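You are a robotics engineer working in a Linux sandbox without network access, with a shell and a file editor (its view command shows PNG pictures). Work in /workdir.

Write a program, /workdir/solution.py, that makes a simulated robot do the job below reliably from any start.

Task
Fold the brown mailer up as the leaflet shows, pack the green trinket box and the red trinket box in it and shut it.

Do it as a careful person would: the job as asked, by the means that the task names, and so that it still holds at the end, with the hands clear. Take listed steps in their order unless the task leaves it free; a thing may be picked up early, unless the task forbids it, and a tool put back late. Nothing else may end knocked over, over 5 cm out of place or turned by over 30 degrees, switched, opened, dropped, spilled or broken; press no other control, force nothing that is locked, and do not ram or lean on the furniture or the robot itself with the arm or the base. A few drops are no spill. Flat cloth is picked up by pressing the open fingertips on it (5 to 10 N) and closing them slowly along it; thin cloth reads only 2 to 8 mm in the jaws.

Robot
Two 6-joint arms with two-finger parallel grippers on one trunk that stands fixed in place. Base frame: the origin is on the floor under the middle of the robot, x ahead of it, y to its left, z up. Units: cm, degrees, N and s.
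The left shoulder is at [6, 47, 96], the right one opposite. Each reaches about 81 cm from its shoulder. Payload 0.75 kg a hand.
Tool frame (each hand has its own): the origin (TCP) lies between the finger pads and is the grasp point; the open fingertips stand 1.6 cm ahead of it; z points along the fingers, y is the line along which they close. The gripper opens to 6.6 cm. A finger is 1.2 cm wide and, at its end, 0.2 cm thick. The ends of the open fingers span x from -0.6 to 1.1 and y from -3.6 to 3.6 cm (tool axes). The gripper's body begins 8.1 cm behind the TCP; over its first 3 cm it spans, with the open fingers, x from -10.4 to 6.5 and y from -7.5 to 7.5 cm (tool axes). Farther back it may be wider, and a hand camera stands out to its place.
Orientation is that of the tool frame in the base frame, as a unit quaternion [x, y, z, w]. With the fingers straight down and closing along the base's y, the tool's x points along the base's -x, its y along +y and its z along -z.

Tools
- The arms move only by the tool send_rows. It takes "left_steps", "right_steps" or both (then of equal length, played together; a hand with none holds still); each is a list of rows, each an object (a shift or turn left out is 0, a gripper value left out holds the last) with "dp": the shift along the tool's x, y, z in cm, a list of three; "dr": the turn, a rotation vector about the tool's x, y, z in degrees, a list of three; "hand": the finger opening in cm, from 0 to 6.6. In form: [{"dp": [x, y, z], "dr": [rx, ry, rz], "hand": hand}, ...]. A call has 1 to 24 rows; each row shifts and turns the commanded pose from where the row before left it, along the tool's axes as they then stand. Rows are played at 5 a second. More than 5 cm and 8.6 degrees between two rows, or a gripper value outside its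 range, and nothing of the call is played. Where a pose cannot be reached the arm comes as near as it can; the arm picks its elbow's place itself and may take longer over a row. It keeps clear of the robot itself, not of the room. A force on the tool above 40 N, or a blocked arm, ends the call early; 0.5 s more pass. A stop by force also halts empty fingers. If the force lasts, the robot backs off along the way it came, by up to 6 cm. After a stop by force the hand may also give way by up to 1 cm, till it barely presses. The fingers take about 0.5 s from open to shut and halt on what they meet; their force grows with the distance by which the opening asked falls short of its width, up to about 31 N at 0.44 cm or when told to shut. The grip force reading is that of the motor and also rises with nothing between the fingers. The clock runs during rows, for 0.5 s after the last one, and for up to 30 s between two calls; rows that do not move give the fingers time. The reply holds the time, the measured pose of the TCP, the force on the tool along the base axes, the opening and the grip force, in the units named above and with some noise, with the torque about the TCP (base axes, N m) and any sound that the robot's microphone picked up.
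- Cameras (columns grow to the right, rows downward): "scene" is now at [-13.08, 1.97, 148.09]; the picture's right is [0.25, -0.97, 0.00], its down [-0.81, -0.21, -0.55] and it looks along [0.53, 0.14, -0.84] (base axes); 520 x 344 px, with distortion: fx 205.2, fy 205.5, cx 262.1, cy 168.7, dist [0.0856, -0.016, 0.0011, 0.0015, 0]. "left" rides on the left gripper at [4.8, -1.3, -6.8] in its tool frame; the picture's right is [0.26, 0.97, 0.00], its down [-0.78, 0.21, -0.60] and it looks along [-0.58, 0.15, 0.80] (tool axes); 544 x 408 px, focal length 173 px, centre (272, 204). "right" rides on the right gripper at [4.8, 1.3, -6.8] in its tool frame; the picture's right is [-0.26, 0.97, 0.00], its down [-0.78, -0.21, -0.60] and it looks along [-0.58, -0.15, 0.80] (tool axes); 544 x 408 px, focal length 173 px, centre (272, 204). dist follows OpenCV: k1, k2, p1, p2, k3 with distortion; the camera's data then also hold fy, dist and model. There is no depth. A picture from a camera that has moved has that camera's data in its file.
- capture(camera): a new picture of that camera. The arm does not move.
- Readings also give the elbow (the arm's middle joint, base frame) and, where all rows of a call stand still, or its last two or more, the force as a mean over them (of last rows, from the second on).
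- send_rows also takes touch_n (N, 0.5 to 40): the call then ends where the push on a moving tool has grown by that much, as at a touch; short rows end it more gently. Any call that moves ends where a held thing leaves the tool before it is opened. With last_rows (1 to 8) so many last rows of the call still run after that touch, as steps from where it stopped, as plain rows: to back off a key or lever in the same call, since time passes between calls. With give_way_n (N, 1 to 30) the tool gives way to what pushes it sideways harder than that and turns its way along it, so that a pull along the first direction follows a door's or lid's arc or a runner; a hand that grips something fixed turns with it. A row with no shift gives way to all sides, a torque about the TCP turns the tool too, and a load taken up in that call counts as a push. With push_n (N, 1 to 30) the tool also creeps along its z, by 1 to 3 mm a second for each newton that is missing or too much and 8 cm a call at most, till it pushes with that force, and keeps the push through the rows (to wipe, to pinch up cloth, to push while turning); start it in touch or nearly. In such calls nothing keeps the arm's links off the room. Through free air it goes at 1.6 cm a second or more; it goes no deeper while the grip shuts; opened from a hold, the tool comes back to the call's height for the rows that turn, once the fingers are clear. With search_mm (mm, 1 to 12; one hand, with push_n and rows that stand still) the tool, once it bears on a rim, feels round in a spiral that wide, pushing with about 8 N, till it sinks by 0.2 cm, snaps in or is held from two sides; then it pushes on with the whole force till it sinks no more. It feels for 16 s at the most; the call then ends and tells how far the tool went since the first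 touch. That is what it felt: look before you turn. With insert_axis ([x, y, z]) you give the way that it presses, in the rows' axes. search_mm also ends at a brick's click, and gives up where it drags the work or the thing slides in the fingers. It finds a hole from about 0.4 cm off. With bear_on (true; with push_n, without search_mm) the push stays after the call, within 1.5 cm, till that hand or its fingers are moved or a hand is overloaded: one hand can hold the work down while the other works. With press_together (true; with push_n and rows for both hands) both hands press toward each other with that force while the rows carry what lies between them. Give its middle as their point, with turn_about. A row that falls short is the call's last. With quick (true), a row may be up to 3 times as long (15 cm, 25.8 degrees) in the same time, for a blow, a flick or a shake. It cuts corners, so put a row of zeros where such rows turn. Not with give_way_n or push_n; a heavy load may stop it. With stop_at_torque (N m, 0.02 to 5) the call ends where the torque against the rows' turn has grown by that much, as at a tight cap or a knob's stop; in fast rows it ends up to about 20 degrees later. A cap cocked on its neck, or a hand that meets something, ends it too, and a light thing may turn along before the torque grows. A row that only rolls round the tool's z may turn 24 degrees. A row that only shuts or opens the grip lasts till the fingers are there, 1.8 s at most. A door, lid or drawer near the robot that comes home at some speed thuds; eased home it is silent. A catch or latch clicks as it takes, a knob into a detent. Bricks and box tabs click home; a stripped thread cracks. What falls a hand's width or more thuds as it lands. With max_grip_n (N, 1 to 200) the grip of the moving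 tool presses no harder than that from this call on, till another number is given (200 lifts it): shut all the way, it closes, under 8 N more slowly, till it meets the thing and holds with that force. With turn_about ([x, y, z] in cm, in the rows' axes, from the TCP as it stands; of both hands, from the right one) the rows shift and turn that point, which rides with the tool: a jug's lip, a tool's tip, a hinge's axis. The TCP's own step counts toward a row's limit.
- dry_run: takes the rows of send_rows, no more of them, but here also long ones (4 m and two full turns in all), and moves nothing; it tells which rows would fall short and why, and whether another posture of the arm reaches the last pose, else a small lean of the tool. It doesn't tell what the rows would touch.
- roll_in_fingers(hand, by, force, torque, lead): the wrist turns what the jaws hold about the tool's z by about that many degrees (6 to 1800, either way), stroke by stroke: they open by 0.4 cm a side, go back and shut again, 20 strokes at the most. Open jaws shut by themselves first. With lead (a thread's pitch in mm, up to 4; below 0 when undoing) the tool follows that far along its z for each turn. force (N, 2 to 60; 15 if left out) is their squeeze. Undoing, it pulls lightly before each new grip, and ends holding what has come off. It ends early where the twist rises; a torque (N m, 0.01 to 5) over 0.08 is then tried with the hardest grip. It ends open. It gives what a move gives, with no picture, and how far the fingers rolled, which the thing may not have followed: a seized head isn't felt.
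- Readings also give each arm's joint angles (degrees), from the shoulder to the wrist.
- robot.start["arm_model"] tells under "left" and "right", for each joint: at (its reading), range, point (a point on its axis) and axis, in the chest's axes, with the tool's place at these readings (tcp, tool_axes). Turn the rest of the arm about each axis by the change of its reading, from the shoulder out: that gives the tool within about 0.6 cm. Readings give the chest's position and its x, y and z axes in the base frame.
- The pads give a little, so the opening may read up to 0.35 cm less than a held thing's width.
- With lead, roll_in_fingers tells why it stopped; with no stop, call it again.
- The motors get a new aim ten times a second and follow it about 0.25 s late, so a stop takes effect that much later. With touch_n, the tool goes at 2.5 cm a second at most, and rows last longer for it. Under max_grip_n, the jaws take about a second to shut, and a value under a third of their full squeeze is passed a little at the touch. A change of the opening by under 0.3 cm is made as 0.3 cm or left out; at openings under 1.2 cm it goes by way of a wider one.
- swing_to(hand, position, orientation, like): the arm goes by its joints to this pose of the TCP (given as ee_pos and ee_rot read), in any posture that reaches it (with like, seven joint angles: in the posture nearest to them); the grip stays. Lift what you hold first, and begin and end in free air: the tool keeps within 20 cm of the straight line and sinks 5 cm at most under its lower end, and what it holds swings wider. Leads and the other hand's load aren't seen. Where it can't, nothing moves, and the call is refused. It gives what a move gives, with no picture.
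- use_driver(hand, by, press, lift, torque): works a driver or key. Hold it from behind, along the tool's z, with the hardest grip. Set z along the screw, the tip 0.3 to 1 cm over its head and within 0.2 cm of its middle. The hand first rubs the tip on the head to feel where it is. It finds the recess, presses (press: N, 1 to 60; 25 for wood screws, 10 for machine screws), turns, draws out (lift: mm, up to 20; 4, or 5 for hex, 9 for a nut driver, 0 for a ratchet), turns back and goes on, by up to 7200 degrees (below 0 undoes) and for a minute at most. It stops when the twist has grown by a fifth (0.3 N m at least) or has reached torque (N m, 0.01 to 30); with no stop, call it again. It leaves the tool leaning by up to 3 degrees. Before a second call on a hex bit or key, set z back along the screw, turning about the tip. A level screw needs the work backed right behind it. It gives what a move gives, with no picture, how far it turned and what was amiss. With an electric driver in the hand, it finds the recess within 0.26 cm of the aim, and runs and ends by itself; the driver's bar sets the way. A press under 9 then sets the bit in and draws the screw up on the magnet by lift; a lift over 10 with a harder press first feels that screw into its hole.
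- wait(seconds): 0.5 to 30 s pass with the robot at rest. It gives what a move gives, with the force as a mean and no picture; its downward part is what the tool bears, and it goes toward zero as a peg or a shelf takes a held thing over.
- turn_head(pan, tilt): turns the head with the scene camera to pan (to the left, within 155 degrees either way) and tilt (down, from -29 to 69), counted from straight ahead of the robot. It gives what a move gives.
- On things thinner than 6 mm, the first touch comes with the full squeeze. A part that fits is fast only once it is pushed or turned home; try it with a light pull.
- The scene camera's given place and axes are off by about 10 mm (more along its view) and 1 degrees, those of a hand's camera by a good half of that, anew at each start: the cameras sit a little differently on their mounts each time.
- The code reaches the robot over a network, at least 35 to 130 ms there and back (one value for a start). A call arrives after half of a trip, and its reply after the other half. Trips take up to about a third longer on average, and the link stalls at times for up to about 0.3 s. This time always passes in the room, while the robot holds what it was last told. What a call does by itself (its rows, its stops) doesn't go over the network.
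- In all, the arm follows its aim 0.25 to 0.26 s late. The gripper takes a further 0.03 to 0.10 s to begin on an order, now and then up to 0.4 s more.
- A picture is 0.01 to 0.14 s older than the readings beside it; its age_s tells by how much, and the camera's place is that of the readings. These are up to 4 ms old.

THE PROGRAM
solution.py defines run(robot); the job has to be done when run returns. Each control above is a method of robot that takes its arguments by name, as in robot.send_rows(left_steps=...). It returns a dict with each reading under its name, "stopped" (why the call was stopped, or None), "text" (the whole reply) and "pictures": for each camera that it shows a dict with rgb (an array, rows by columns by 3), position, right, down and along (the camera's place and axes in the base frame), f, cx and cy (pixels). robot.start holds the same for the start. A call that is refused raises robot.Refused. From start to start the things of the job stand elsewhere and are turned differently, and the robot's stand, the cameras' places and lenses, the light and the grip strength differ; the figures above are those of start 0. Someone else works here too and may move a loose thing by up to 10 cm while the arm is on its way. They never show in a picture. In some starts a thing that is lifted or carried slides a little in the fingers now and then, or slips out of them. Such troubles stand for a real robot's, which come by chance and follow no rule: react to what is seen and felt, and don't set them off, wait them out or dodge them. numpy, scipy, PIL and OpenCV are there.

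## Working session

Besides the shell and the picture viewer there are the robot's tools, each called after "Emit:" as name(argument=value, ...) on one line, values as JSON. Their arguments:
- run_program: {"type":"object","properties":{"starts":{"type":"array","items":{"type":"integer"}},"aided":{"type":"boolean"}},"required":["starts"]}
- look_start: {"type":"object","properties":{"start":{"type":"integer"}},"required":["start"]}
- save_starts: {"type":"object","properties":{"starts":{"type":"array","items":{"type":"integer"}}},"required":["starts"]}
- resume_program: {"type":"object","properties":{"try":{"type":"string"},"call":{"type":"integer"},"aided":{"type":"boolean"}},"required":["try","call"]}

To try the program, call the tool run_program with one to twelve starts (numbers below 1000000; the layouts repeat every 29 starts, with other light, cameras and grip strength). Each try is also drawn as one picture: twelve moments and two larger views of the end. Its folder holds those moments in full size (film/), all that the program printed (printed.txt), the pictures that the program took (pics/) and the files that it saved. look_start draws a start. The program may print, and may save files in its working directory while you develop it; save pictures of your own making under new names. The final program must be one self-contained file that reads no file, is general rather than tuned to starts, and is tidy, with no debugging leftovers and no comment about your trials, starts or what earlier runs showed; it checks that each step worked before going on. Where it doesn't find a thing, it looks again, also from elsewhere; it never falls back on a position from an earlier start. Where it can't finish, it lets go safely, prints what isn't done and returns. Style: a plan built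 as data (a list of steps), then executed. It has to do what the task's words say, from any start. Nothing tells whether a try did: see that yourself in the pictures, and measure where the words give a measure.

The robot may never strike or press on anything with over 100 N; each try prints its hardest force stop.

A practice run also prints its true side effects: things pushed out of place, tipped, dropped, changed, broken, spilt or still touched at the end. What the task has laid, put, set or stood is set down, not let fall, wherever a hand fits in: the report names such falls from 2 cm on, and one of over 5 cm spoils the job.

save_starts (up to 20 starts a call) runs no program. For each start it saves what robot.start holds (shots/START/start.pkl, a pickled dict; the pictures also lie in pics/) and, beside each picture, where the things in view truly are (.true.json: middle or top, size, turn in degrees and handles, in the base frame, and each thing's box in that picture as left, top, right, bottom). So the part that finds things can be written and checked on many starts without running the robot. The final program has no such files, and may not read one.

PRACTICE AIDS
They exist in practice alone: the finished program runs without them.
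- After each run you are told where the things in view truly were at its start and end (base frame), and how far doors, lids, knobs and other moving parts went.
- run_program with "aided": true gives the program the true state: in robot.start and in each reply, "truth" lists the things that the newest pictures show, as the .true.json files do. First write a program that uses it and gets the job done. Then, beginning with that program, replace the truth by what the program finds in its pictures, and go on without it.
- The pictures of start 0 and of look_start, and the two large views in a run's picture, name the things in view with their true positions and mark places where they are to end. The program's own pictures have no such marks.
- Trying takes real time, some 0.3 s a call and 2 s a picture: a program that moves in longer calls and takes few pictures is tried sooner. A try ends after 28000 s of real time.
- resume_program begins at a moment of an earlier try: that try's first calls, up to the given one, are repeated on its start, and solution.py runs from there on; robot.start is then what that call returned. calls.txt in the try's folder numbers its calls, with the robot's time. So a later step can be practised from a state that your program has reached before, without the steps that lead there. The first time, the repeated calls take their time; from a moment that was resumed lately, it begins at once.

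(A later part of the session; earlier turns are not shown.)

View /tmp/ends2.png

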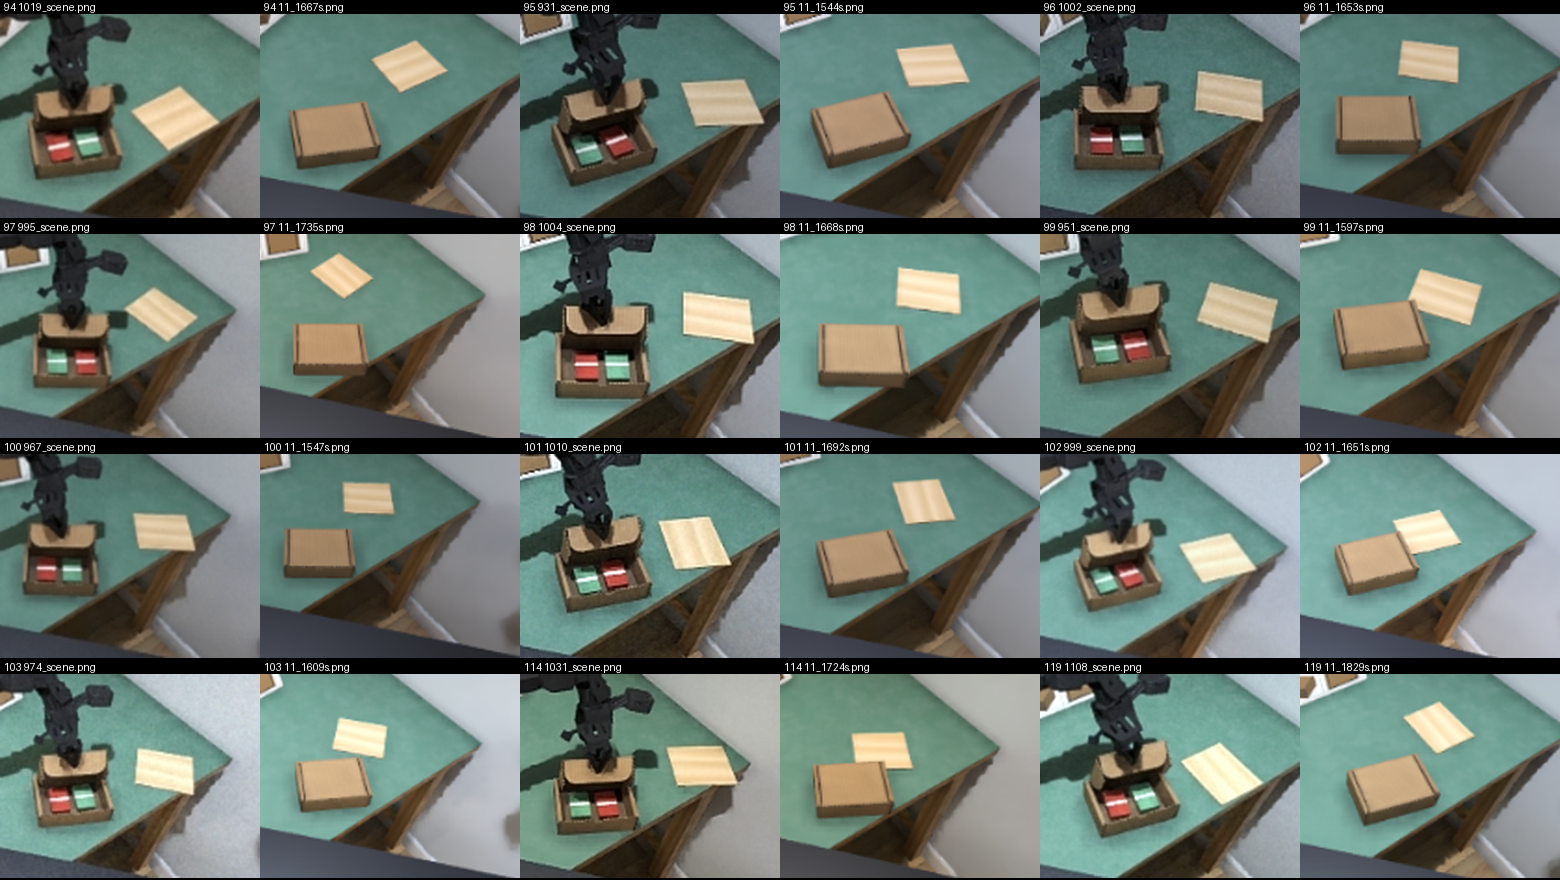

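Emit:
run_program(starts=[104,105,106,107,108,109,110,111,112,113,115,117])

```text
start 104: the program ran to its end; ended at 1804 s after 1073 calls; force stops 0; side effects: none; picture: runs/079_start104/film.png
truly, at the start (base frame, cm): brown mailer middle [28.7, 5.5, 74.1], turned -45.0 degrees; green trinket box middle [63.6, -15.9, 75.7], turned 79.0 degrees; brown mailer inside top [28.9, 5.8, 74.3], turned -45.0 degrees; red trinket box middle [65.0, -8.6, 75.7], turned 79.0 degrees; brown mailer lid middle [40.2, 17.2, 74.1], turned to -0.0 degrees (shut 90.0, open 0.0); brown mailer back wall middle [34.5, 11.5, 74.1], turned to -0.0 degrees (shut 90.0, open 0.0); brown mailer left lid wing middle [33.8, 23.7, 74.1], turned to 0.0 degrees (shut 90.0, open 0.0); brown mailer tuck flap middle [45.7, 22.8, 74.1], turned to -0.0 degrees (shut 90.0, open 0.0); brown mailer right lid wing middle [46.8, 10.9, 74.1], turned to 0.0 degrees (shut 90.0, open 0.0); brown mailer left back ear middle [26.9, 18.7, 74.1], turned to 0.0 degrees (shut 90.0, open 0.0); brown mailer right back ear middle [41.8, 4.0, 74.1], turned to 0.0 degrees (shut 90.0, open 0.0); brown mailer left outer wall middle [20.8, 13.3, 74.1], turned to -0.0 degrees (shut 90.0, open 0.0); brown mailer right outer wall middle [36.5, -2.2, 74.1], turned to -0.0 degrees (shut 90.0, open 0.0); brown mailer right wall top middle [38.6, -4.3, 74.1], turned to 0.0 degrees (shut 90.0, open 0.0); brown mailer front wall middle [22.8, -0.3, 74.1], turned to -0.0 degrees (shut 90.0, open 0.0); brown mailer right inner wall middle [40.7, -6.3, 74.1], turned to 0.0 degrees (shut 90.0, open 0.0)
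truly, at the end (base frame, cm): brown mailer right wall top middle [37.4, -6.3, 79.4], turned to 90.8 degrees (shut 90.0, open 0.0); brown mailer left wall top middle [33.0, 9.2, 79.5], turned to 88.9 degrees (shut 90.0, open 0.0); brown mailer right outer wall middle [37.5, -6.6, 76.8], turned to 89.5 degrees (shut 90.0, open 0.0); mailer leaflet middle [65.7, 37.2, 87.3], turned -56.0 degrees; brown mailer right inner wall middle [37.3, -5.9, 76.8], turned to 88.5 degrees (shut 90.0, open 0.0); brown mailer left outer wall middle [32.9, 9.5, 76.8], turned to 89.5 degrees (shut 90.0, open 0.0); brown mailer left inner wall middle [33.1, 8.8, 76.9], turned to 90.3 degrees (shut 90.0, open 0.0); brown mailer left lid wing middle [33.3, 8.3, 77.3], turned to 91.0 degrees (shut 90.0, open 0.0)
truly, parts that move: brown mailer lid turns from 90 (shut) to 0 (open) degrees: -0 at the start, -6.4 to 91.1 on the way, 91.1 at the end; brown mailer back wall turns from 90 (shut) to 0 (open) degrees: -0 at the start, -0.1 to 92.5 on the way, 91.3 at the end; brown mailer left lid wing turns from 90 (shut) to 0 (open) degrees: 0 at the start, 0 to 172 on the way, 91 at the end; brown mailer tuck flap turns from 90 (shut) to 0 (open) degrees: -0 at the start, -0 to 134.1 on the way, 88.5 at the end; brown mailer right lid wing turns from 90 (shut) to 0 (open) degrees: 0 at the start, 0 to 172 on the way, 90.9 at the end; brown mailer left back ear turns from 90 (shut) to 0 (open) degrees: 0 at the start, 0 to 172 on the way, 89.5 at the end; brown mailer right back ear turns from 90 (shut) to 0 (open) degrees: 0 at the start, 0 to 172 on the way, 89.5 at the end; brown mailer left outer wall turns from 90 (shut) to 0 (open) degrees: -0 at the start, -0 to 90.5 on the way, 89.5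 at the end
The mailer is folded, packed and shut.

start 105: the program ran to its end; ended at 1641 s after 1009 calls; force stops 0; side effects: none; picture: runs/079_start105/film.png
truly, at the start (base frame, cm): brown mailer middle [42.0, 10.6, 74.1], turned -63.0 degrees; green trinket box middle [60.3, -16.0, 75.7], turned 34.0 degrees; brown mailer inside top [42.4, 10.8, 74.3], turned -63.0 degrees; red trinket box middle [66.4, -11.8, 75.7], turned 34.0 degrees; brown mailer left outer wall middle [37.0, 20.3, 74.1], turned to -0.0 degrees (shut 90.0, open 0.0); brown mailer left wall top middle [35.6, 23.0, 74.1], turned to 0.0 degrees (shut 90.0, open 0.0); brown mailer left front ear middle [29.9, 16.1, 74.1], turned to -0.0 degrees (shut 90.0, open 0.0); brown mailer left inner wall middle [34.2, 25.6, 74.1], turned to 0.0 degrees (shut 90.0, open 0.0); brown mailer left back ear middle [44.5, 23.6, 74.1], turned to 0.0 degrees (shut 90.0, open 0.0); brown mailer front wall middle [34.7, 6.8, 74.1], turned to 0.0 degrees (shut 90.0, open 0.0); brown mailer back wall middle [49.4, 14.4, 74.1], turned to -0.0 degrees (shut 90.0, open 0.0); brown mailer left lid wing middle [52.5, 26.3, 74.1], turned to 0.0 degrees (shut 90.0, open 0.0); brown mailer lid middle [56.6, 18.1, 74.1], turned to -0.0 degrees (shut 90.0, open 0.0); brown mailer right outer wall middle [47.0, 0.8, 74.1], turned to -0.0 degrees (shut 90.0, open 0.0); brown mailer right front ear middle [39.5, -2.5, 74.1], turned to -0.0 degrees (shut 90.0, open 0.0); brown mailer right back ear middle [54.1, 5.0, 74.1], turned to 0.0 degrees (shut 90.0, open 0.0)
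truly, at the end (base frame, cm): brown mailer left wall top middle [34.3, 11.0, 79.5], turned to 89.9 degrees (shut 90.0, open 0.0); mailer leaflet middle [64.4, 41.0, 87.3], turned -37.0 degrees; brown mailer right wall top middle [38.8, -4.4, 79.5], turned to 90.2 degrees (shut 90.0, open 0.0); brown mailer left outer wall middle [34.2, 11.3, 76.8], turned to 89.5 degrees (shut 90.0, open 0.0); brown mailer left inner wall middle [34.4, 10.6, 76.8], turned to 89.3 degrees (shut 90.0, open 0.0); brown mailer left lid wing middle [34.5, 10.2, 77.3], turned to 90.5 degrees (shut 90.0, open 0.0); brown mailer right outer wall middle [38.9, -4.7, 76.8], turned to 89.5 degrees (shut 90.0, open 0.0)
truly, parts that move: brown mailer left outer wall turns from 90 (shut) to 0 (open) degrees: -0 at the start, -4.1 to 90.6 on the way, 89.5 at the end; brown mailer left wall top turns from 90 (shut) to 0 (open) degrees: 0 at the start, 0 to 89.9 on the way, 89.9 at the end; brown mailer left front ear turns from 90 (shut) to 0 (open) degrees: -0 at the start, -72.7 to 172 on the way, 89.5 at the end; brown mailer left inner wall turns from 90 (shut) to 0 (open) degrees: 0 at the start, 0 to 103.9 on the way, 89.3 at the end; brown mailer left back ear turns from 90 (shut) to 0 (open) degrees: 0 at the start, 0 to 172 on the way, 89.5 at the end; brown mailer front wall turns from 90 (shut) to 0 (open) degrees: 0 at the start, 0 to 159.6 on the way, 89.1 at the end; brown mailer back wall turns from 90 (shut) to 0 (open) degrees: -0 at the start, -0 to 92.5 on the way, 91.3 at the end; brown mailer left lid wing turns from 90 (shut) to 0 (open) degrees: 0 at the start, 0 to 172 on the way, 90.5 at the end
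The mailer is folded, packed and shut.

start 106: the program ran to its end; ended at 1598 s after 975 calls; force stops 0; side effects: none; picture: runs/079_start106/film.png
truly, at the start (base frame, cm): brown mailer middle [31.7, 19.2, 74.1], turned -22.0 degrees; green trinket box middle [54.8, -1.4, 75.7], turned -149.0 degrees; brown mailer inside top [31.9, 19.6, 74.3], turned -22.0 degrees; red trinket box middle [48.5, -5.3, 75.7], turned -149.0 degrees; brown mailer back wall middle [34.9, 26.9, 74.1], turned to -0.0 degrees (shut 90.0, open 0.0); brown mailer right back ear middle [44.5, 22.8, 74.1], turned to 0.0 degrees (shut 90.0, open 0.0); brown mailer lid middle [38.0, 34.4, 74.1], turned to -0.0 degrees (shut 90.0, open 0.0); brown mailer right front ear middle [38.3, 7.7, 74.1], turned to -0.0 degrees (shut 90.0, open 0.0); brown mailer right outer wall middle [41.9, 15.0, 74.1], turned to -0.0 degrees (shut 90.0, open 0.0); brown mailer front wall middle [28.5, 11.6, 74.1], turned to 0.0 degrees (shut 90.0, open 0.0); brown mailer right lid wing middle [46.5, 31.0, 74.1], turned to 0.0 degrees (shut 90.0, open 0.0); brown mailer right wall top middle [44.6, 13.9, 74.1], turned to 0.0 degrees (shut 90.0, open 0.0); brown mailer left back ear middle [25.2, 30.8, 74.1], turned to 0.0 degrees (shut 90.0, open 0.0); brown mailer left lid wing middle [29.6, 38.0, 74.1], turned to 0.0 degrees (shut 90.0, open 0.0); brown mailer left outer wall middle [21.5, 23.4, 74.1], turned to -0.0 degrees (shut 90.0, open 0.0); brown mailer right inner wall middle [47.3, 12.7, 74.1], turned to 0.0 degrees (shut 90.0, open 0.0)
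truly, at the end (base frame, cm): mailer leaflet middle [63.5, 41.5, 87.3], turned -55.0 degrees; brown mailer left wall top middle [34.8, 11.9, 79.5], turned to 90.3 degrees (shut 90.0, open 0.0); brown mailer left outer wall middle [34.7, 12.2, 76.8], turned to 89.5 degrees (shut 90.0, open 0.0); brown mailer left lid wing middle [35.1, 11.1, 77.3], turned to 89.7 degrees (shut 90.0, open 0.0); brown mailer left inner wall middle [35.0, 11.5, 76.8], turned to 88.9 degrees (shut 90.0, open 0.0); brown mailer right wall top middle [40.6, -3.1, 79.4], turned to 90.7 degrees (shut 90.0, open 0.0)
truly, parts that move: brown mailer back wall turns from 90 (shut) to 0 (open) degrees: -0 at the start, -0.1 to 92.5 on the way, 91.3 at the end; brown mailer right back ear turns from 90 (shut) to 0 (open) degrees: 0 at the start, 0 to 172 on the way, 89.5 at the end; brown mailer lid turns from 90 (shut) to 0 (open) degrees: -0 at the start, -0.3 to 91.1 on the way, 91.1 at the end; brown mailer right front ear turns from 90 (shut) to 0 (open) degrees: -0 at the start, -72.4 to 162.3 on the way, 89.5 at the end; brown mailer right outer wall turns from 90 (shut) to 0 (open) degrees: -0 at the start, -0 to 90.5 on the way, 89.5 at the end; brown mailer front wall turns from 90 (shut) to 0 (open) degrees: 0 at the start, -0.1 to 159.5 on the way, 89.1 at the end; brown mailer right lid wing turns from 90 (shut) to 0 (open) degrees: 0 at the start, 0 to 172 on the way, 91.1 at the end; brown mailer right wall top turns from 90 (shut) to 0 (open) degrees: 0 at the start, -0.1 to 99 on the way, 90.7 at the end
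The mailer is folded, packed and shut.

start 107: the program ran to its end; ended at 1558 s after 968 calls; force stops 0; side effects: none; picture: runs/079_start107/film.png
truly, at the start (base frame, cm): brown mailer middle [30.4, 6.8, 74.1], turned -53.0 degrees; green trinket box middle [58.5, -6.6, 75.7], turned -83.0 degrees; brown mailer inside top [30.7, 7.0, 74.3], turned -53.0 degrees; red trinket box middle [59.4, -13.9, 75.7], turned -83.0 degrees; brown mailer back wall middle [37.0, 11.8, 74.1], turned to -0.0 degrees (shut 90.0, open 0.0); brown mailer left back ear middle [30.5, 20.0, 74.1], turned to 0.0 degrees (shut 90.0, open 0.0); brown mailer left outer wall middle [23.7, 15.5, 74.1], turned to -0.0 degrees (shut 90.0, open 0.0); brown mailer lid middle [43.5, 16.7, 74.1], turned to -0.0 degrees (shut 90.0, open 0.0); brown mailer left lid wing middle [38.0, 24.1, 74.1], turned to 0.0 degrees (shut 90.0, open 0.0); brown mailer left wall top middle [21.9, 17.9, 74.1], turned to 0.0 degrees (shut 90.0, open 0.0); brown mailer right back ear middle [43.2, 3.4, 74.1], turned to 0.0 degrees (shut 90.0, open 0.0); brown mailer front wall middle [23.8, 1.8, 74.1], turned to 0.0 degrees (shut 90.0, open 0.0); brown mailer right outer wall middle [37.0, -2.0, 74.1], turned to -0.0 degrees (shut 90.0, open 0.0); brown mailer left inner wall middle [20.1, 20.2, 74.1], turned to 0.0 degrees (shut 90.0, open 0.0); brown mailer left front ear middle [17.5, 10.1, 74.1], turned to -0.0 degrees (shut 90.0, open 0.0); brown mailer right lid wing middle [49.1, 9.5, 74.1], turned to 0.0 degrees (shut 90.0, open 0.0)
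truly, at the end (base frame, cm): mailer leaflet middle [54.2, 43.5, 87.3], turned -40.0 degrees; brown mailer right wall top middle [37.0, -6.3, 79.5], turned to 89.1 degrees (shut 90.0, open 0.0); brown mailer left wall top middle [32.6, 9.2, 79.5], turned to 89.8 degrees (shut 90.0, open 0.0); brown mailer right outer wall middle [37.0, -6.6, 76.8], turned to 89.5 degrees (shut 90.0, open 0.0); brown mailer right inner wall middle [36.9, -5.9, 76.9], turned to 90.1 degrees (shut 90.0, open 0.0); brown mailer left outer wall middle [32.5, 9.5, 76.8], turned to 89.5 degrees (shut 90.0, open 0.0); brown mailer left inner wall middle [32.7, 8.8, 76.9], turned to 89.4 degrees (shut 90.0, open 0.0); brown mailer left lid wing middle [32.8, 8.4, 77.3], turned to 90.3 degrees (shut 90.0, open 0.0)
truly, parts that move: brown mailer back wall turns from 90 (shut) to 0 (open) degrees: -0 at the start, -0.1 to 92.5 on the way, 91.3 at the end; brown mailer left back ear turns from 90 (shut) to 0 (open) degrees: 0 at the start, 0 to 172 on the way, 89.5 at the end; brown mailer left outer wall turns from 90 (shut) to 0 (open) degrees: -0 at the start, -0.1 to 90.5 on the way, 89.5 at the end; brown mailer lid turns from 90 (shut) to 0 (open) degrees: -0 at the start, -0.3 to 91.1 on the way, 91.1 at the end; brown mailer left lid wing turns from 90 (shut) to 0 (open) degrees: 0 at the start, 0 to 172 on the way, 90.3 at the end; brown mailer left wall top turns from 90 (shut) to 0 (open) degrees: 0 at the start, -0.1 to 89.9 on the way, 89.8 at the end; brown mailer right back ear turns from 90 (shut) to 0 (open) degrees: 0 at the start, 0 to 172 on the way, 89.5 at the end; brown mailer front wall turns from 90 (shut) to 0 (open) degrees: 0 at the start, 0 to 159.5 on the way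, 89.2 at the end
The mailer is folded, packed and shut.

start 108: the program ran to its end; ended at 1563 s after 956 calls; force stops 0; side effects: none; picture: runs/079_start108/film.png
truly, at the start (base frame, cm): brown mailer middle [36.0, 6.0, 74.1], turned -40.0 degrees; green trinket box middle [65.6, -13.5, 75.7], turned -166.0 degrees; brown mailer inside top [36.3, 6.3, 74.3], turned -40.0 degrees; red trinket box middle [58.4, -15.3, 75.7], turned -166.0 degrees; brown mailer left outer wall middle [27.5, 13.0, 74.1], turned to -0.0 degrees (shut 90.0, open 0.0); brown mailer left back ear middle [33.1, 18.9, 74.1], turned to 0.0 degrees (shut 90.0, open 0.0); brown mailer left wall top middle [25.2, 14.9, 74.1], turned to 0.0 degrees (shut 90.0, open 0.0); brown mailer back wall middle [41.3, 12.4, 74.1], turned to -0.0 degrees (shut 90.0, open 0.0); brown mailer left inner wall middle [23.0, 16.7, 74.1], turned to 0.0 degrees (shut 90.0, open 0.0); brown mailer left front ear middle [22.8, 6.3, 74.1], turned to -0.0 degrees (shut 90.0, open 0.0); brown mailer front wall middle [30.8, -0.4, 74.1], turned to 0.0 degrees (shut 90.0, open 0.0); brown mailer left lid wing middle [39.5, 24.6, 74.1], turned to 0.0 degrees (shut 90.0, open 0.0); brown mailer lid middle [46.5, 18.7, 74.1], turned to -0.0 degrees (shut 90.0, open 0.0); brown mailer right back ear middle [49.3, 5.6, 74.1], turned to 0.0 degrees (shut 90.0, open 0.0); brown mailer right outer wall middle [44.5, -1.0, 74.1], turned to -0.0 degrees (shut 90.0, open 0.0); brown mailer right front ear middle [38.9, -7.0, 74.1], turned to -0.0 degrees (shut 90.0, open 0.0)
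truly, at the end (base frame, cm): brown mailer right wall top middle [37.5, -5.8, 79.4], turned to 93.3 degrees (shut 90.0, open 0.0); brown mailer left wall top middle [34.7, 10.0, 79.4], turned to 91.0 degrees (shut 90.0, open 0.0); brown mailer right outer wall middle [37.6, -6.2, 76.8], turned to 89.5 degrees (shut 90.0, open 0.0); brown mailer right inner wall middle [37.4, -5.5, 76.8], turned to 86.0 degrees (shut 90.0, open 0.0); brown mailer left outer wall middle [34.6, 10.3, 76.8], turned to 89.5 degrees (shut 90.0, open 0.0); brown mailer left inner wall middle [34.7, 9.6, 76.8], turned to 88.2 degrees (shut 90.0, open 0.0); brown mailer left lid wing middle [34.8, 9.1, 77.3], turned to 91.0 degrees (shut 90.0, open 0.0)
truly, parts that move: brown mailer left outer wall turns from 90 (shut) to 0 (open) degrees: -0 at the start, -0.6 to 90.7 on the way, 89.5 at the end; brown mailer left back ear turns from 90 (shut) to 0 (open) degrees: 0 at the start, 0 to 172 on the way, 89.5 at the end; brown mailer left wall top turns from 90 (shut) to 0 (open) degrees: 0 at the start, -0.1 to 91.4 on the way, 91 at the end; brown mailer back wall turns from 90 (shut) to 0 (open) degrees: -0 at the start, -0 to 92.5 on the way, 91.2 at the end; brown mailer left inner wall turns from 90 (shut) to 0 (open) degrees: 0 at the start, 0 to 106.5 on the way, 88.2 at the end; brown mailer left front ear turns from 90 (shut) to 0 (open) degrees: -0 at the start, -67.9 to 171.6 on the way, 89.5 at the end; brown mailer front wall turns from 90 (shut) to 0 (open) degrees: 0 at the start, 0 to 158.5 on the way, 89.2 at the end; brown mailer left lid wing turns from 90 (shut) to 0 (open) degrees: 0 at the start, 0 to 172 on the way, 91 at the end
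The mailer is folded, packed and shut.

start 109: the program ran to its end; ended at 1683 s after 998 calls; force stops 0; side effects: none; picture: runs/079_start109/film.png
truly, at the start (base frame, cm): brown mailer middle [31.4, 14.1, 74.1], turned -18.0 degrees; green trinket box middle [61.7, -8.7, 75.7], turned -62.0 degrees; brown mailer inside top [31.6, 14.5, 74.3], turned -18.0 degrees; red trinket box middle [65.2, -15.2, 75.7], turned -62.0 degrees; brown mailer back wall middle [34.0, 22.0, 74.1], turned to -0.0 degrees (shut 90.0, open 0.0); brown mailer lid middle [36.4, 29.8, 74.1], turned to -0.0 degrees (shut 90.0, open 0.0); brown mailer right back ear middle [43.9, 18.7, 74.1], turned to 0.0 degrees (shut 90.0, open 0.0); brown mailer right lid wing middle [45.1, 27.2, 74.1], turned to 0.0 degrees (shut 90.0, open 0.0); brown mailer left back ear middle [23.9, 25.1, 74.1], turned to 0.0 degrees (shut 90.0, open 0.0); brown mailer left lid wing middle [27.7, 32.7, 74.1], turned to 0.0 degrees (shut 90.0, open 0.0); brown mailer right outer wall middle [41.9, 10.8, 74.1], turned to -0.0 degrees (shut 90.0, open 0.0); brown mailer left outer wall middle [21.0, 17.4, 74.1], turned to -0.0 degrees (shut 90.0, open 0.0); brown mailer tuck flap middle [38.7, 37.2, 74.1], turned to -0.0 degrees (shut 90.0, open 0.0); brown mailer right wall top middle [44.8, 9.9, 74.1], turned to 0.0 degrees (shut 90.0, open 0.0); brown mailer front wall middle [29.0, 6.2, 74.1], turned to 0.0 degrees (shut 90.0, open 0.0); brown mailer right inner wall middle [47.6, 9.0, 74.1], turned to 0.0 degrees (shut 90.0, open 0.0)
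truly, at the end (base frame, cm): brown mailer left wall top middle [35.8, 11.1, 79.5], turned to 90.3 degrees (shut 90.0, open 0.0); mailer leaflet middle [64.7, 44.8, 87.3], turned -49.0 degrees; brown mailer left outer wall middle [35.6, 11.4, 76.8], turned to 89.5 degrees (shut 90.0, open 0.0); brown mailer left inner wall middle [35.9, 10.7, 76.8], turned to 88.9 degrees (shut 90.0, open 0.0); brown mailer left lid wing middle [36.1, 10.3, 77.3], turned to 92.2 degrees (shut 90.0, open 0.0); brown mailer right wall top middle [42.6, -3.4, 79.5], turned to 90.4 degrees (shut 90.0, open 0.0)
truly, parts that move: brown mailer back wall turns from 90 (shut) to 0 (open) degrees: -0 at the start, -0.1 to 92.5 on the way, 91.3 at the end; brown mailer lid turns from 90 (shut) to 0 (open) degrees: -0 at the start, -0.9 to 91.1 on the way, 91.1 at the end; brown mailer right back ear turns from 90 (shut) to 0 (open) degrees: 0 at the start, 0 to 172 on the way, 89.5 at the end; brown mailer right lid wing turns from 90 (shut) to 0 (open) degrees: 0 at the start, 0 to 172 on the way, 90.4 at the end; brown mailer left back ear turns from 90 (shut) to 0 (open) degrees: 0 at the start, 0 to 172 on the way, 89.5 at the end; brown mailer left lid wing turns from 90 (shut) to 0 (open) degrees: 0 at the start, 0 to 172 on the way, 92.2 at the end; brown mailer right outer wall turns from 90 (shut) to 0 (open) degrees: -0 at the start, -0 to 90.5 on the way, 89.5 at the end; brown mailer left outer wall turns from 90 (shut) to 0 (open) degrees: -0 at the start, -0 to 90.5 on the way, 89.5 at the end
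The mailer is folded, packed and shut.

start 110: the program ran to its end; ended at 1785 s after 1074 calls; force stops 0; side effects: none; picture: runs/079_start110/film.png
truly, at the start (base frame, cm): brown mailer middle [31.6, 15.8, 74.1], turned -19.0 degrees; green trinket box middle [60.0, -8.3, 75.7], turned 158.0 degrees; brown mailer inside top [31.8, 16.2, 74.3], turned -19.0 degrees; red trinket box middle [53.1, -5.5, 75.7], turned 158.0 degrees; brown mailer back wall middle [34.3, 23.7, 74.1], turned to -0.0 degrees (shut 90.0, open 0.0); brown mailer right back ear middle [44.2, 20.1, 74.1], turned to 0.0 degrees (shut 90.0, open 0.0); brown mailer right outer wall middle [42.0, 12.2, 74.1], turned to -0.0 degrees (shut 90.0, open 0.0); brown mailer lid middle [37.0, 31.3, 74.1], turned to -0.0 degrees (shut 90.0, open 0.0); brown mailer right wall top middle [44.9, 11.3, 74.1], turned to 0.0 degrees (shut 90.0, open 0.0); brown mailer right lid wing middle [45.6, 28.5, 74.1], turned to 0.0 degrees (shut 90.0, open 0.0); brown mailer left back ear middle [24.4, 26.9, 74.1], turned to 0.0 degrees (shut 90.0, open 0.0); brown mailer front wall middle [29.0, 8.0, 74.1], turned to 0.0 degrees (shut 90.0, open 0.0); brown mailer right inner wall middle [47.6, 10.3, 74.1], turned to 0.0 degrees (shut 90.0, open 0.0); brown mailer left outer wall middle [21.2, 19.3, 74.1], turned to -0.0 degrees (shut 90.0, open 0.0); brown mailer right front ear middle [38.9, 4.7, 74.1], turned to -0.0 degrees (shut 90.0, open 0.0); brown mailer left lid wing middle [28.4, 34.4, 74.1], turned to 0.0 degrees (shut 90.0, open 0.0)
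truly, at the end (base frame, cm): mailer leaflet middle [63.7, 43.5, 87.3], turned -55.0 degrees; brown mailer right wall top middle [38.7, -5.2, 79.5], turned to 90.1 degrees (shut 90.0, open 0.0); brown mailer left wall top middle [35.1, 10.4, 79.5], turned to 90.0 degrees (shut 90.0, open 0.0); brown mailer right outer wall middle [38.8, -5.5, 76.8], turned to 89.5 degrees (shut 90.0, open 0.0); brown mailer left outer wall middle [35.1, 10.7, 76.8], turned to 89.5 degrees (shut 90.0, open 0.0); brown mailer right inner wall middle [38.6, -4.8, 76.8], turned to 89.1 degrees (shut 90.0, open 0.0); brown mailer left inner wall middle [35.2, 10.1, 76.8], turned to 89.3 degrees (shut 90.0, open 0.0); brown mailer left lid wing middle [35.3, 9.6, 77.3], turned to 90.8 degrees (shut 90.0, open 0.0)
truly, parts that move: brown mailer back wall turns from 90 (shut) to 0 (open) degrees: -0 at the start, -0.1 to 92.5 on the way, 91.2 at the end; brown mailer right back ear turns from 90 (shut) to 0 (open) degrees: 0 at the start, 0 to 172 on the way, 89.5 at the end; brown mailer right outer wall turns from 90 (shut) to 0 (open) degrees: -0 at the start, -0 to 90.5 on the way, 89.5 at the end; brown mailer lid turns from 90 (shut) to 0 (open) degrees: -0 at the start, -0.5 to 91.2 on the way, 91.2 at the end; brown mailer right wall top turns from 90 (shut) to 0 (open) degrees: 0 at the start, 0 to 98.3 on the way, 90.1 at the end; brown mailer right lid wing turns from 90 (shut) to 0 (open) degrees: 0 at the start, 0 to 172 on the way, 91.1 at the end; brown mailer left back ear turns from 90 (shut) to 0 (open) degrees: 0 at the start, 0 to 172 on the way, 89.5 at the end; brown mailer front wall turns from 90 (shut) to 0 (open) degrees: 0 at the start, 0 to 160.4 on the way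, 89.2 at the end
The mailer is folded, packed and shut.

start 111: the program ran to its end; ended at 1777 s after 1042 calls; force stops 0; side effects: none; picture: runs/079_start111/film.png
truly, at the start (base frame, cm): brown mailer middle [30.7, 9.2, 74.1], turned -64.0 degrees; green trinket box middle [61.6, -5.2, 75.7], turned -113.0 degrees; brown mailer inside top [31.0, 9.4, 74.3], turned -64.0 degrees; red trinket box middle [58.7, -12.0, 75.7], turned -113.0 degrees; brown mailer back wall middle [38.1, 12.9, 74.1], turned to -0.0 degrees (shut 90.0, open 0.0); brown mailer left back ear middle [33.4, 22.2, 74.1], turned to 0.0 degrees (shut 90.0, open 0.0); brown mailer lid middle [45.4, 16.4, 74.1], turned to -0.0 degrees (shut 90.0, open 0.0); brown mailer left lid wing middle [41.5, 24.7, 74.1], turned to 0.0 degrees (shut 90.0, open 0.0); brown mailer left outer wall middle [25.8, 19.1, 74.1], turned to -0.0 degrees (shut 90.0, open 0.0); brown mailer left wall top middle [24.5, 21.8, 74.1], turned to 0.0 degrees (shut 90.0, open 0.0); brown mailer right back ear middle [42.6, 3.4, 74.1], turned to 0.0 degrees (shut 90.0, open 0.0); brown mailer right lid wing middle [49.5, 8.3, 74.1], turned to 0.0 degrees (shut 90.0, open 0.0); brown mailer tuck flap middle [52.4, 19.8, 74.1], turned to -0.0 degrees (shut 90.0, open 0.0); brown mailer left inner wall middle [23.2, 24.4, 74.1], turned to 0.0 degrees (shut 90.0, open 0.0); brown mailer right outer wall middle [35.5, -0.7, 74.1], turned to -0.0 degrees (shut 90.0, open 0.0); brown mailer front wall middle [23.2, 5.6, 74.1], turned to 0.0 degrees (shut 90.0, open 0.0)
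truly, at the end (base frame, cm): brown mailer right wall top middle [34.3, -6.5, 79.4], turned to 93.0 degrees (shut 90.0, open 0.0); mailer leaflet middle [62.5, 34.4, 87.3], turned -47.0 degrees; brown mailer right outer wall middle [34.3, -6.8, 76.8], turned to 89.5 degrees (shut 90.0, open 0.0); brown mailer right inner wall middle [34.2, -6.1, 76.8], turned to 86.2 degrees (shut 90.0, open 0.0); brown mailer left wall top middle [31.0, 9.2, 79.5], turned to 90.1 degrees (shut 90.0, open 0.0); brown mailer left outer wall middle [30.9, 9.6, 76.8], turned to 89.5 degrees (shut 90.0, open 0.0); brown mailer left inner wall middle [31.1, 8.9, 76.8], turned to 89.1 degrees (shut 90.0, open 0.0); brown mailer left lid wing middle [31.1, 8.4, 77.3], turned to 90.5 degrees (shut 90.0, open 0.0)
truly, parts that move: brown mailer back wall turns from 90 (shut) to 0 (open) degrees: -0 at the start, -0 to 92.5 on the way, 91.4 at the end; brown mailer left back ear turns from 90 (shut) to 0 (open) degrees: 0 at the start, 0 to 172 on the way, 89.5 at the end; brown mailer lid turns from 90 (shut) to 0 (open) degrees: -0 at the start, -0.3 to 91 on the way, 91 at the end; brown mailer left lid wing turns from 90 (shut) to 0 (open) degrees: 0 at the start, 0 to 172 on the way, 90.5 at the end; brown mailer left outer wall turns from 90 (shut) to 0 (open) degrees: -0 at the start, -0 to 90.7 on the way, 89.5 at the end; brown mailer left wall top turns from 90 (shut) to 0 (open) degrees: 0 at the start, 0 to 98.9 on the way, 90.1 at the end; brown mailer right back ear turns from 90 (shut) to 0 (open) degrees: 0 at the start, 0 to 172 on the way, 89.5 at the end; brown mailer right lid wing turns from 90 (shut) to 0 (open) degrees: 0 at the start, 0 to 172 on the way, 88.8 at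 the end
The mailer is folded, packed and shut.

start 112: the program ran to its end; ended at 1788 s after 1069 calls; force stops 0; side effects: none; picture: runs/079_start112/film.png
truly, at the start (base frame, cm): brown mailer middle [30.7, 7.5, 74.1], turned -23.0 degrees; green trinket box middle [58.2, -0.2, 75.7], turned -119.0 degrees; brown mailer inside top [30.8, 7.9, 74.3], turned -23.0 degrees; red trinket box middle [54.7, -6.7, 75.7], turned -119.0 degrees; brown mailer right front ear middle [37.1, -4.1, 74.1], turned to -0.0 degrees (shut 90.0, open 0.0); brown mailer back wall middle [33.9, 15.2, 74.1], turned to -0.0 degrees (shut 90.0, open 0.0); brown mailer lid middle [37.1, 22.7, 74.1], turned to -0.0 degrees (shut 90.0, open 0.0); brown mailer right back ear middle [43.5, 11.0, 74.1], turned to 0.0 degrees (shut 90.0, open 0.0); brown mailer right lid wing middle [45.6, 19.2, 74.1], turned to 0.0 degrees (shut 90.0, open 0.0); brown mailer right inner wall middle [46.2, 0.9, 74.1], turned to 0.0 degrees (shut 90.0, open 0.0); brown mailer right wall top middle [43.5, 2.1, 74.1], turned to 0.0 degrees (shut 90.0, open 0.0); brown mailer right outer wall middle [40.8, 3.2, 74.1], turned to -0.0 degrees (shut 90.0, open 0.0); brown mailer left lid wing middle [28.8, 26.4, 74.1], turned to 0.0 degrees (shut 90.0, open 0.0); brown mailer tuck flap middle [40.2, 29.8, 74.1], turned to -0.0 degrees (shut 90.0, open 0.0); brown mailer left back ear middle [24.3, 19.2, 74.1], turned to 0.0 degrees (shut 90.0, open 0.0); brown mailer front wall middle [27.4, -0.1, 74.1], turned to 0.0 degrees (shut 90.0, open 0.0)
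truly, at the end (base frame, cm): brown mailer right wall top middle [35.2, -6.8, 79.4], turned to 90.7 degrees (shut 90.0, open 0.0); mailer leaflet middle [63.7, 40.4, 87.3], turned -64.0 degrees; brown mailer right outer wall middle [35.3, -7.1, 76.8], turned to 89.5 degrees (shut 90.0, open 0.0); brown mailer right inner wall middle [35.1, -6.5, 76.8], turned to 88.5 degrees (shut 90.0, open 0.0); brown mailer left wall top middle [29.9, 8.3, 79.5], turned to 89.4 degrees (shut 90.0, open 0.0)
truly, parts that move: brown mailer right front ear turns from 90 (shut) to 0 (open) degrees: -0 at the start, -52.5 to 162.8 on the way, 89.5 at the end; brown mailer back wall turns from 90 (shut) to 0 (open) degrees: -0 at the start, -0.1 to 92.5 on the way, 91.4 at the end; brown mailer lid turns from 90 (shut) to 0 (open) degrees: -0 at the start, -0.9 to 91 on the way, 91 at the end; brown mailer right back ear turns from 90 (shut) to 0 (open) degrees: 0 at the start, 0 to 172 on the way, 89.5 at the end; brown mailer right lid wing turns from 90 (shut) to 0 (open) degrees: 0 at the start, 0 to 169.2 on the way, 88.8 at the end; brown mailer right inner wall turns from 90 (shut) to 0 (open) degrees: 0 at the start, 0 to 108 on the way, 88.5 at the end; brown mailer right wall top turns from 90 (shut) to 0 (open) degrees: 0 at the start, 0 to 98.4 on the way, 90.7 at the end; brown mailer right outer wall turns from 90 (shut) to 0 (open) degrees: -0 at the start, -0 to 90.6 on the way, 89.5 at the end
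The mailer is folded, packed and shut.

start 113: the program ran to its end; ended at 2175 s after 1195 calls; force stops 0; side effects: none; picture: runs/079_start113/film.png
truly, at the start (base frame, cm): brown mailer middle [30.3, 19.9, 74.1], turned -54.0 degrees; green trinket box middle [60.3, -10.6, 75.7], turned 110.0 degrees; brown mailer inside top [30.6, 20.1, 74.3], turned -54.0 degrees; red trinket box middle [57.8, -3.6, 75.7], turned 110.0 degrees; mailer leaflet middle [58.7, 47.3, 87.3], turned -54.0 degrees; brown mailer tuck flap middle [49.9, 34.1, 74.1], turned to -0.0 degrees (shut 90.0, open 0.0); brown mailer lid middle [43.6, 29.5, 74.1], turned to -0.0 degrees (shut 90.0, open 0.0); brown mailer left lid wing middle [38.4, 37.0, 74.1], turned to 0.0 degrees (shut 90.0, open 0.0); brown mailer right lid wing middle [49.0, 22.2, 74.1], turned to 0.0 degrees (shut 90.0, open 0.0); brown mailer back wall middle [37.0, 24.8, 74.1], turned to -0.0 degrees (shut 90.0, open 0.0); brown mailer right front ear middle [29.8, 6.6, 74.1], turned to -0.0 degrees (shut 90.0, open 0.0); brown mailer right inner wall middle [40.2, 6.2, 74.1], turned to 0.0 degrees (shut 90.0, open 0.0); brown mailer left back ear middle [30.8, 33.2, 74.1], turned to 0.0 degrees (shut 90.0, open 0.0); brown mailer right wall top middle [38.5, 8.6, 74.1], turned to 0.0 degrees (shut 90.0, open 0.0); brown mailer right outer wall middle [36.7, 11.0, 74.1], turned to -0.0 degrees (shut 90.0, open 0.0); brown mailer right back ear middle [43.0, 16.2, 74.1], turned to 0.0 degrees (shut 90.0, open 0.0)
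truly, at the end (base frame, cm): mailer leaflet middle [58.7, 47.3, 87.3], turned -54.0 degrees; brown mailer left wall top middle [34.1, 9.2, 79.4], turned to 90.7 degrees (shut 90.0, open 0.0); brown mailer right wall top middle [40.7, -5.4, 79.4], turned to 92.8 degrees (shut 90.0, open 0.0); brown mailer left outer wall middle [34.0, 9.5, 76.8], turned to 89.5 degrees (shut 90.0, open 0.0); brown mailer left inner wall middle [34.3, 8.9, 76.8], turned to 88.5 degrees (shut 90.0, open 0.0); brown mailer left lid wing middle [34.4, 8.4, 77.3], turned to 90.9 degrees (shut 90.0, open 0.0); brown mailer right outer wall middle [40.8, -5.7, 76.8], turned to 89.5 degrees (shut 90.0, open 0.0); brown mailer right inner wall middle [40.5, -5.1, 76.8], turned to 86.4 degrees (shut 90.0, open 0.0)
truly, parts that move: brown mailer tuck flap turns from 90 (shut) to 0 (open) degrees: -0 at the start, -0 to 129.8 on the way, 88.5 at the end; brown mailer lid turns from 90 (shut) to 0 (open) degrees: -0 at the start, -0.6 to 91.1 on the way, 91 at the end; brown mailer left lid wing turns from 90 (shut) to 0 (open) degrees: 0 at the start, 0 to 172 on the way, 90.9 at the end; brown mailer right lid wing turns from 90 (shut) to 0 (open) degrees: 0 at the start, 0 to 172 on the way, 91.3 at the end; brown mailer back wall turns from 90 (shut) to 0 (open) degrees: -0 at the start, -0 to 92.4 on the way, 91.4 at the end; brown mailer right front ear turns from 90 (shut) to 0 (open) degrees: -0 at the start, -75.8 to 161.4 on the way, 89.5 at the end; brown mailer right inner wall turns from 90 (shut) to 0 (open) degrees: 0 at the start, 0 to 107.3 on the way, 86.4 at the end; brown mailer left back ear turns from 90 (shut) to 0 (open) degrees: 0 at the start, 0 to 172 on the way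, 89.5 at the end
The mailer is folded, packed and shut.

start 115: the program ran to its end; ended at 1641 s after 955 calls; force stops 0; side effects: none; picture: runs/079_start115/film.png
truly, at the start (base frame, cm): brown mailer middle [30.8, 13.9, 74.1], turned -19.0 degrees; green trinket box middle [58.3, -12.5, 75.7], turned 132.0 degrees; brown mailer inside top [30.9, 14.3, 74.3], turned -19.0 degrees; red trinket box middle [53.3, -7.0, 75.7], turned 132.0 degrees; brown mailer front wall middle [28.1, 6.1, 74.1], turned to 0.0 degrees (shut 90.0, open 0.0); brown mailer right front ear middle [38.0, 2.8, 74.1], turned to -0.0 degrees (shut 90.0, open 0.0); mailer leaflet middle [55.2, 42.8, 87.3], turned -44.0 degrees; brown mailer right lid wing middle [44.8, 26.6, 74.1], turned to 0.0 degrees (shut 90.0, open 0.0); brown mailer left front ear middle [18.2, 9.7, 74.1], turned to -0.0 degrees (shut 90.0, open 0.0); brown mailer lid middle [36.2, 29.5, 74.1], turned to -0.0 degrees (shut 90.0, open 0.0); brown mailer right back ear middle [43.4, 18.2, 74.1], turned to 0.0 degrees (shut 90.0, open 0.0); brown mailer right outer wall middle [41.2, 10.3, 74.1], turned to -0.0 degrees (shut 90.0, open 0.0); brown mailer back wall middle [33.5, 21.8, 74.1], turned to -0.0 degrees (shut 90.0, open 0.0); brown mailer tuck flap middle [38.7, 36.8, 74.1], turned to -0.0 degrees (shut 90.0, open 0.0); brown mailer right wall top middle [44.0, 9.4, 74.1], turned to 0.0 degrees (shut 90.0, open 0.0); brown mailer right inner wall middle [46.8, 8.4, 74.1], turned to 0.0 degrees (shut 90.0, open 0.0)
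truly, at the end (base frame, cm): mailer leaflet middle [55.3, 43.1, 87.3], turned -43.0 degrees; brown mailer left wall top middle [32.8, 10.6, 79.5], turned to 89.2 degrees (shut 90.0, open 0.0); brown mailer right wall top middle [35.9, -5.1, 79.5], turned to 88.9 degrees (shut 90.0, open 0.0); brown mailer left outer wall middle [32.7, 10.9, 76.8], turned to 89.5 degrees (shut 90.0, open 0.0); brown mailer right outer wall middle [35.9, -5.5, 76.8], turned to 89.5 degrees (shut 90.0, open 0.0); brown mailer left inner wall middle [32.9, 10.2, 76.9], turned to 90.1 degrees (shut 90.0, open 0.0); brown mailer left lid wing middle [33.0, 9.8, 77.3], turned to 89.7 degrees (shut 90.0, open 0.0); brown mailer right inner wall middle [35.8, -4.8, 76.9], turned to 90.3 degrees (shut 90.0, open 0.0)
truly, parts that move: brown mailer front wall turns from 90 (shut) to 0 (open) degrees: 0 at the start, -0.1 to 160.2 on the way, 89.1 at the end; brown mailer right front ear turns from 90 (shut) to 0 (open) degrees: -0 at the start, -75.1 to 164.2 on the way, 89.5 at the end; brown mailer right lid wing turns from 90 (shut) to 0 (open) degrees: 0 at the start, 0 to 172 on the way, 90.9 at the end; brown mailer left front ear turns from 90 (shut) to 0 (open) degrees: -0 at the start, -75.1 to 169.6 on the way, 89.5 at the end; brown mailer lid turns from 90 (shut) to 0 (open) degrees: -0 at the start, -0.4 to 91.1 on the way, 91.1 at the end; brown mailer right back ear turns from 90 (shut) to 0 (open) degrees: 0 at the start, 0 to 172 on the way, 89.5 at the end; brown mailer right outer wall turns from 90 (shut) to 0 (open) degrees: -0 at the start, -0 to 90.5 on the way, 89.5 at the end; brown mailer back wall turns from 90 (shut) to 0 (open) degrees: -0 at the start, -0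 to 92.5 on the way, 91.3 at the end
The mailer is folded, packed and shut.

start 117: the program ran to its end; ended at 1635 s after 976 calls; force stops 0; side effects: none; picture: runs/079_start117/film.png
truly, at the start (base frame, cm): brown mailer middle [30.9, 18.9, 74.1], turned -78.0 degrees; green trinket box middle [53.6, -1.1, 75.7], turned 164.0 degrees; brown mailer inside top [31.3, 19.0, 74.3], turned -78.0 degrees; red trinket box middle [46.5, 1.0, 75.7], turned 164.0 degrees; brown mailer right inner wall middle [34.3, 2.4, 74.1], turned to 0.0 degrees (shut 90.0, open 0.0); brown mailer right wall top middle [33.7, 5.2, 74.1], turned to 0.0 degrees (shut 90.0, open 0.0); brown mailer right front ear middle [25.0, 7.0, 74.1], turned to -0.0 degrees (shut 90.0, open 0.0); brown mailer right outer wall middle [33.1, 8.2, 74.1], turned to -0.0 degrees (shut 90.0, open 0.0); brown mailer left lid wing middle [45.3, 31.2, 74.1], turned to 0.0 degrees (shut 90.0, open 0.0); brown mailer left back ear middle [36.8, 30.8, 74.1], turned to 0.0 degrees (shut 90.0, open 0.0); mailer leaflet middle [61.1, 46.4, 87.3], turned -34.0 degrees; brown mailer right back ear middle [41.0, 10.3, 74.1], turned to 0.0 degrees (shut 90.0, open 0.0); brown mailer lid middle [47.0, 22.2, 74.1], turned to -0.0 degrees (shut 90.0, open 0.0); brown mailer front wall middle [22.8, 17.3, 74.1], turned to 0.0 degrees (shut 90.0, open 0.0); brown mailer back wall middle [39.1, 20.6, 74.1], turned to -0.0 degrees (shut 90.0, open 0.0); brown mailer left wall top middle [28.1, 32.6, 74.1], turned to 0.0 degrees (shut 90.0, open 0.0)
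truly, at the end (base frame, cm): mailer leaflet middle [61.1, 46.4, 87.3], turned -34.0 degrees; brown mailer left wall top middle [33.8, 12.9, 79.4], turned to 91.2 degrees (shut 90.0, open 0.0); brown mailer left outer wall middle [33.7, 13.3, 76.8], turned to 89.5 degrees (shut 90.0, open 0.0); brown mailer left lid wing middle [33.9, 12.2, 77.3], turned to 89.4 degrees (shut 90.0, open 0.0); brown mailer left inner wall middle [33.8, 12.6, 76.8], turned to 88.1 degrees (shut 90.0, open 0.0); brown mailer right wall top middle [36.8, -2.8, 79.4], turned to 91.2 degrees (shut 90.0, open 0.0)
truly, parts that move: brown mailer right inner wall turns from 90 (shut) to 0 (open) degrees: 0 at the start, 0 to 107.3 on the way, 88 at the end; brown mailer right wall top turns from 90 (shut) to 0 (open) degrees: 0 at the start, -0.1 to 98.4 on the way, 91.2 at the end; brown mailer right front ear turns from 90 (shut) to 0 (open) degrees: -0 at the start, -56.5 to 160.3 on the way, 89.5 at the end; brown mailer right outer wall turns from 90 (shut) to 0 (open) degrees: -0 at the start, -0.1 to 90.5 on the way, 89.5 at the end; brown mailer left lid wing turns from 90 (shut) to 0 (open) degrees: 0 at the start, 0 to 172 on the way, 89.4 at the end; brown mailer left back ear turns from 90 (shut) to 0 (open) degrees: 0 at the start, 0 to 172 on the way, 89.5 at the end; brown mailer right back ear turns from 90 (shut) to 0 (open) degrees: 0 at the start, 0 to 172 on the way, 89.5 at the end; brown mailer lid turns from 90 (shut) to 0 (open) degrees: -0 at the start, -0.5 to 91.2 on the way, 91.2 at the end
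The mailer is folded, packed and shut.
```

```bash
cd /workdir && python3 - <<'EOF'
from PIL import Image, ImageDraw
import glob,re,json,numpy as np
S=[104,105,106,107,108,109,110,111,112,113,115,117]
sheet=Image.new('RGB',(6*260,4*220))
for i,s in enumerate(S):
    d=f'/workdir/runs/079_start{s}'
    film=sorted(glob.glob(d+'/film/*.png'))
    scenes=sorted(glob.glob(d+'/pics/*_scene.png'),key=lambda f:int(f.split('/')[-1].split('_')[0]))
    def red(f):
        a=np.asarray(Image.open(f).convert('RGB')).astype(float)[120:230,240:380]; return ((a[...,0]>1.9*a[...,1])&(a[...,0]>1.9*a[...,2])&(a[...,0]>50)).sum()
    tail=scenes[-22:]; r=[red(f) for f in tail]; k=max(j for j in range(len(tail)) if r[j]>0.6*max(r))
    for j,f in enumerate((tail[k],film[-1])):
        im=Image.open(f).convert('RGB'); sc=im.size[0]/520
        im=im.crop([int(v*sc) for v in (245,115,385,225)]).resize((260,204),Image.LANCZOS); x,y=((i%3)*2+j)*260,(i//3)*220
        sheet.paste(im,(x,y+14)); ImageDraw.Draw(sheet).text((x+4,y+1),f'{s} '+f.split('/')[-1])
sheet.save('/tmp/ends3.png')
EOF
cat fmt/replay.py | head -40; cat /tmp/idx.py
```

```text
import sys, pickle, json, glob, re, os, numpy as np
from PIL import Image
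prog, run, out = sys.argv[1:4]; d = '/workdir/runs/' + run
LOG = [x[0] for x in pickle.load(open(d + '/log.pkl', 'rb'))]; kinds = [None] + [l.split()[-1] for l in open(d + '/calls.txt')]
clicks = {int(re.search(r' [lr](\d+) \[', l)[1]): l.count('click') for l in open(d + '/out.txt') if 'click' in l and 'heard' in l}
files = sorted(glob.glob(d + '/pics/*.json'), key=lambda f: int(os.path.basename(f).split('_')[0])); shots = {0: files[:3], **{i: [f] for i, f in zip([i for i, k in enumerate(kinds) if k == 'capture'], files[3:])}}
class Diverged(BaseException): pass
def reply(i):
    pics = {}
    for f in shots.get(i, []): pics[f[:-5].split('_')[-1]] = dict(json.load(open(f)), rgb=np.array(Image.open(f[:-5] + '.png').convert('RGB')))
    return dict(LOG[i], pictures=pics, text='heard ' + 'click ' * clicks.get(i, 0))
class Robot:
    class Refused(Exception): pass
    def __init__(s): s.start = reply(0); s.calls = []; s.at = 0
    def __getattr__(s, name):
        def call(**kw):
            s.calls.append((name, kw))
            if len(s.calls) > 1500: raise Diverged('too long')
            if name == 'capture':
                later = [i for i in shots if i > s.at and shots[i][0].endswith(kw['camera'] + '.json')]
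                if not later: raise Diverged('no picture left')
                s.at = later[0]
            elif s.at + 1 < len(LOG) and kinds[s.at + 1] != 'capture': s.at += 1
            return reply(s.at)
        return call
os.makedirs('/tmp/replay', exist_ok=True); os.chdir('/tmp/replay'); ns = {'__name__': 'solution'}; exec(compile(open(prog).read(), prog, 'exec'), ns); robot = Robot()
try: ns['run'](robot)
except Diverged as e: print('diverged', e)
print(prog, run, len(robot.calls), 'calls of', len(kinds) - 1); pickle.dump(robot.calls, open(out, 'wb'))
import sys,glob,os
d=sys.argv[1]
L=[l.split() for l in open(d+'/calls.txt')]
caps=[(int(l[0]),float(l[1])) for l in L if l[-1]=='capture']
files=sorted(glob.glob(d+'/pics/*.png'),key=lambda f:int(os.path.basename(f).split('_')[0]))[3:]
print(len(caps),len(files))
print(' '.join('%s@%d(%ds)'%(os.path.basename(f).split('_')[0],c,t) for (c,t),f in zip(caps,files) if 'scene' in f))
```

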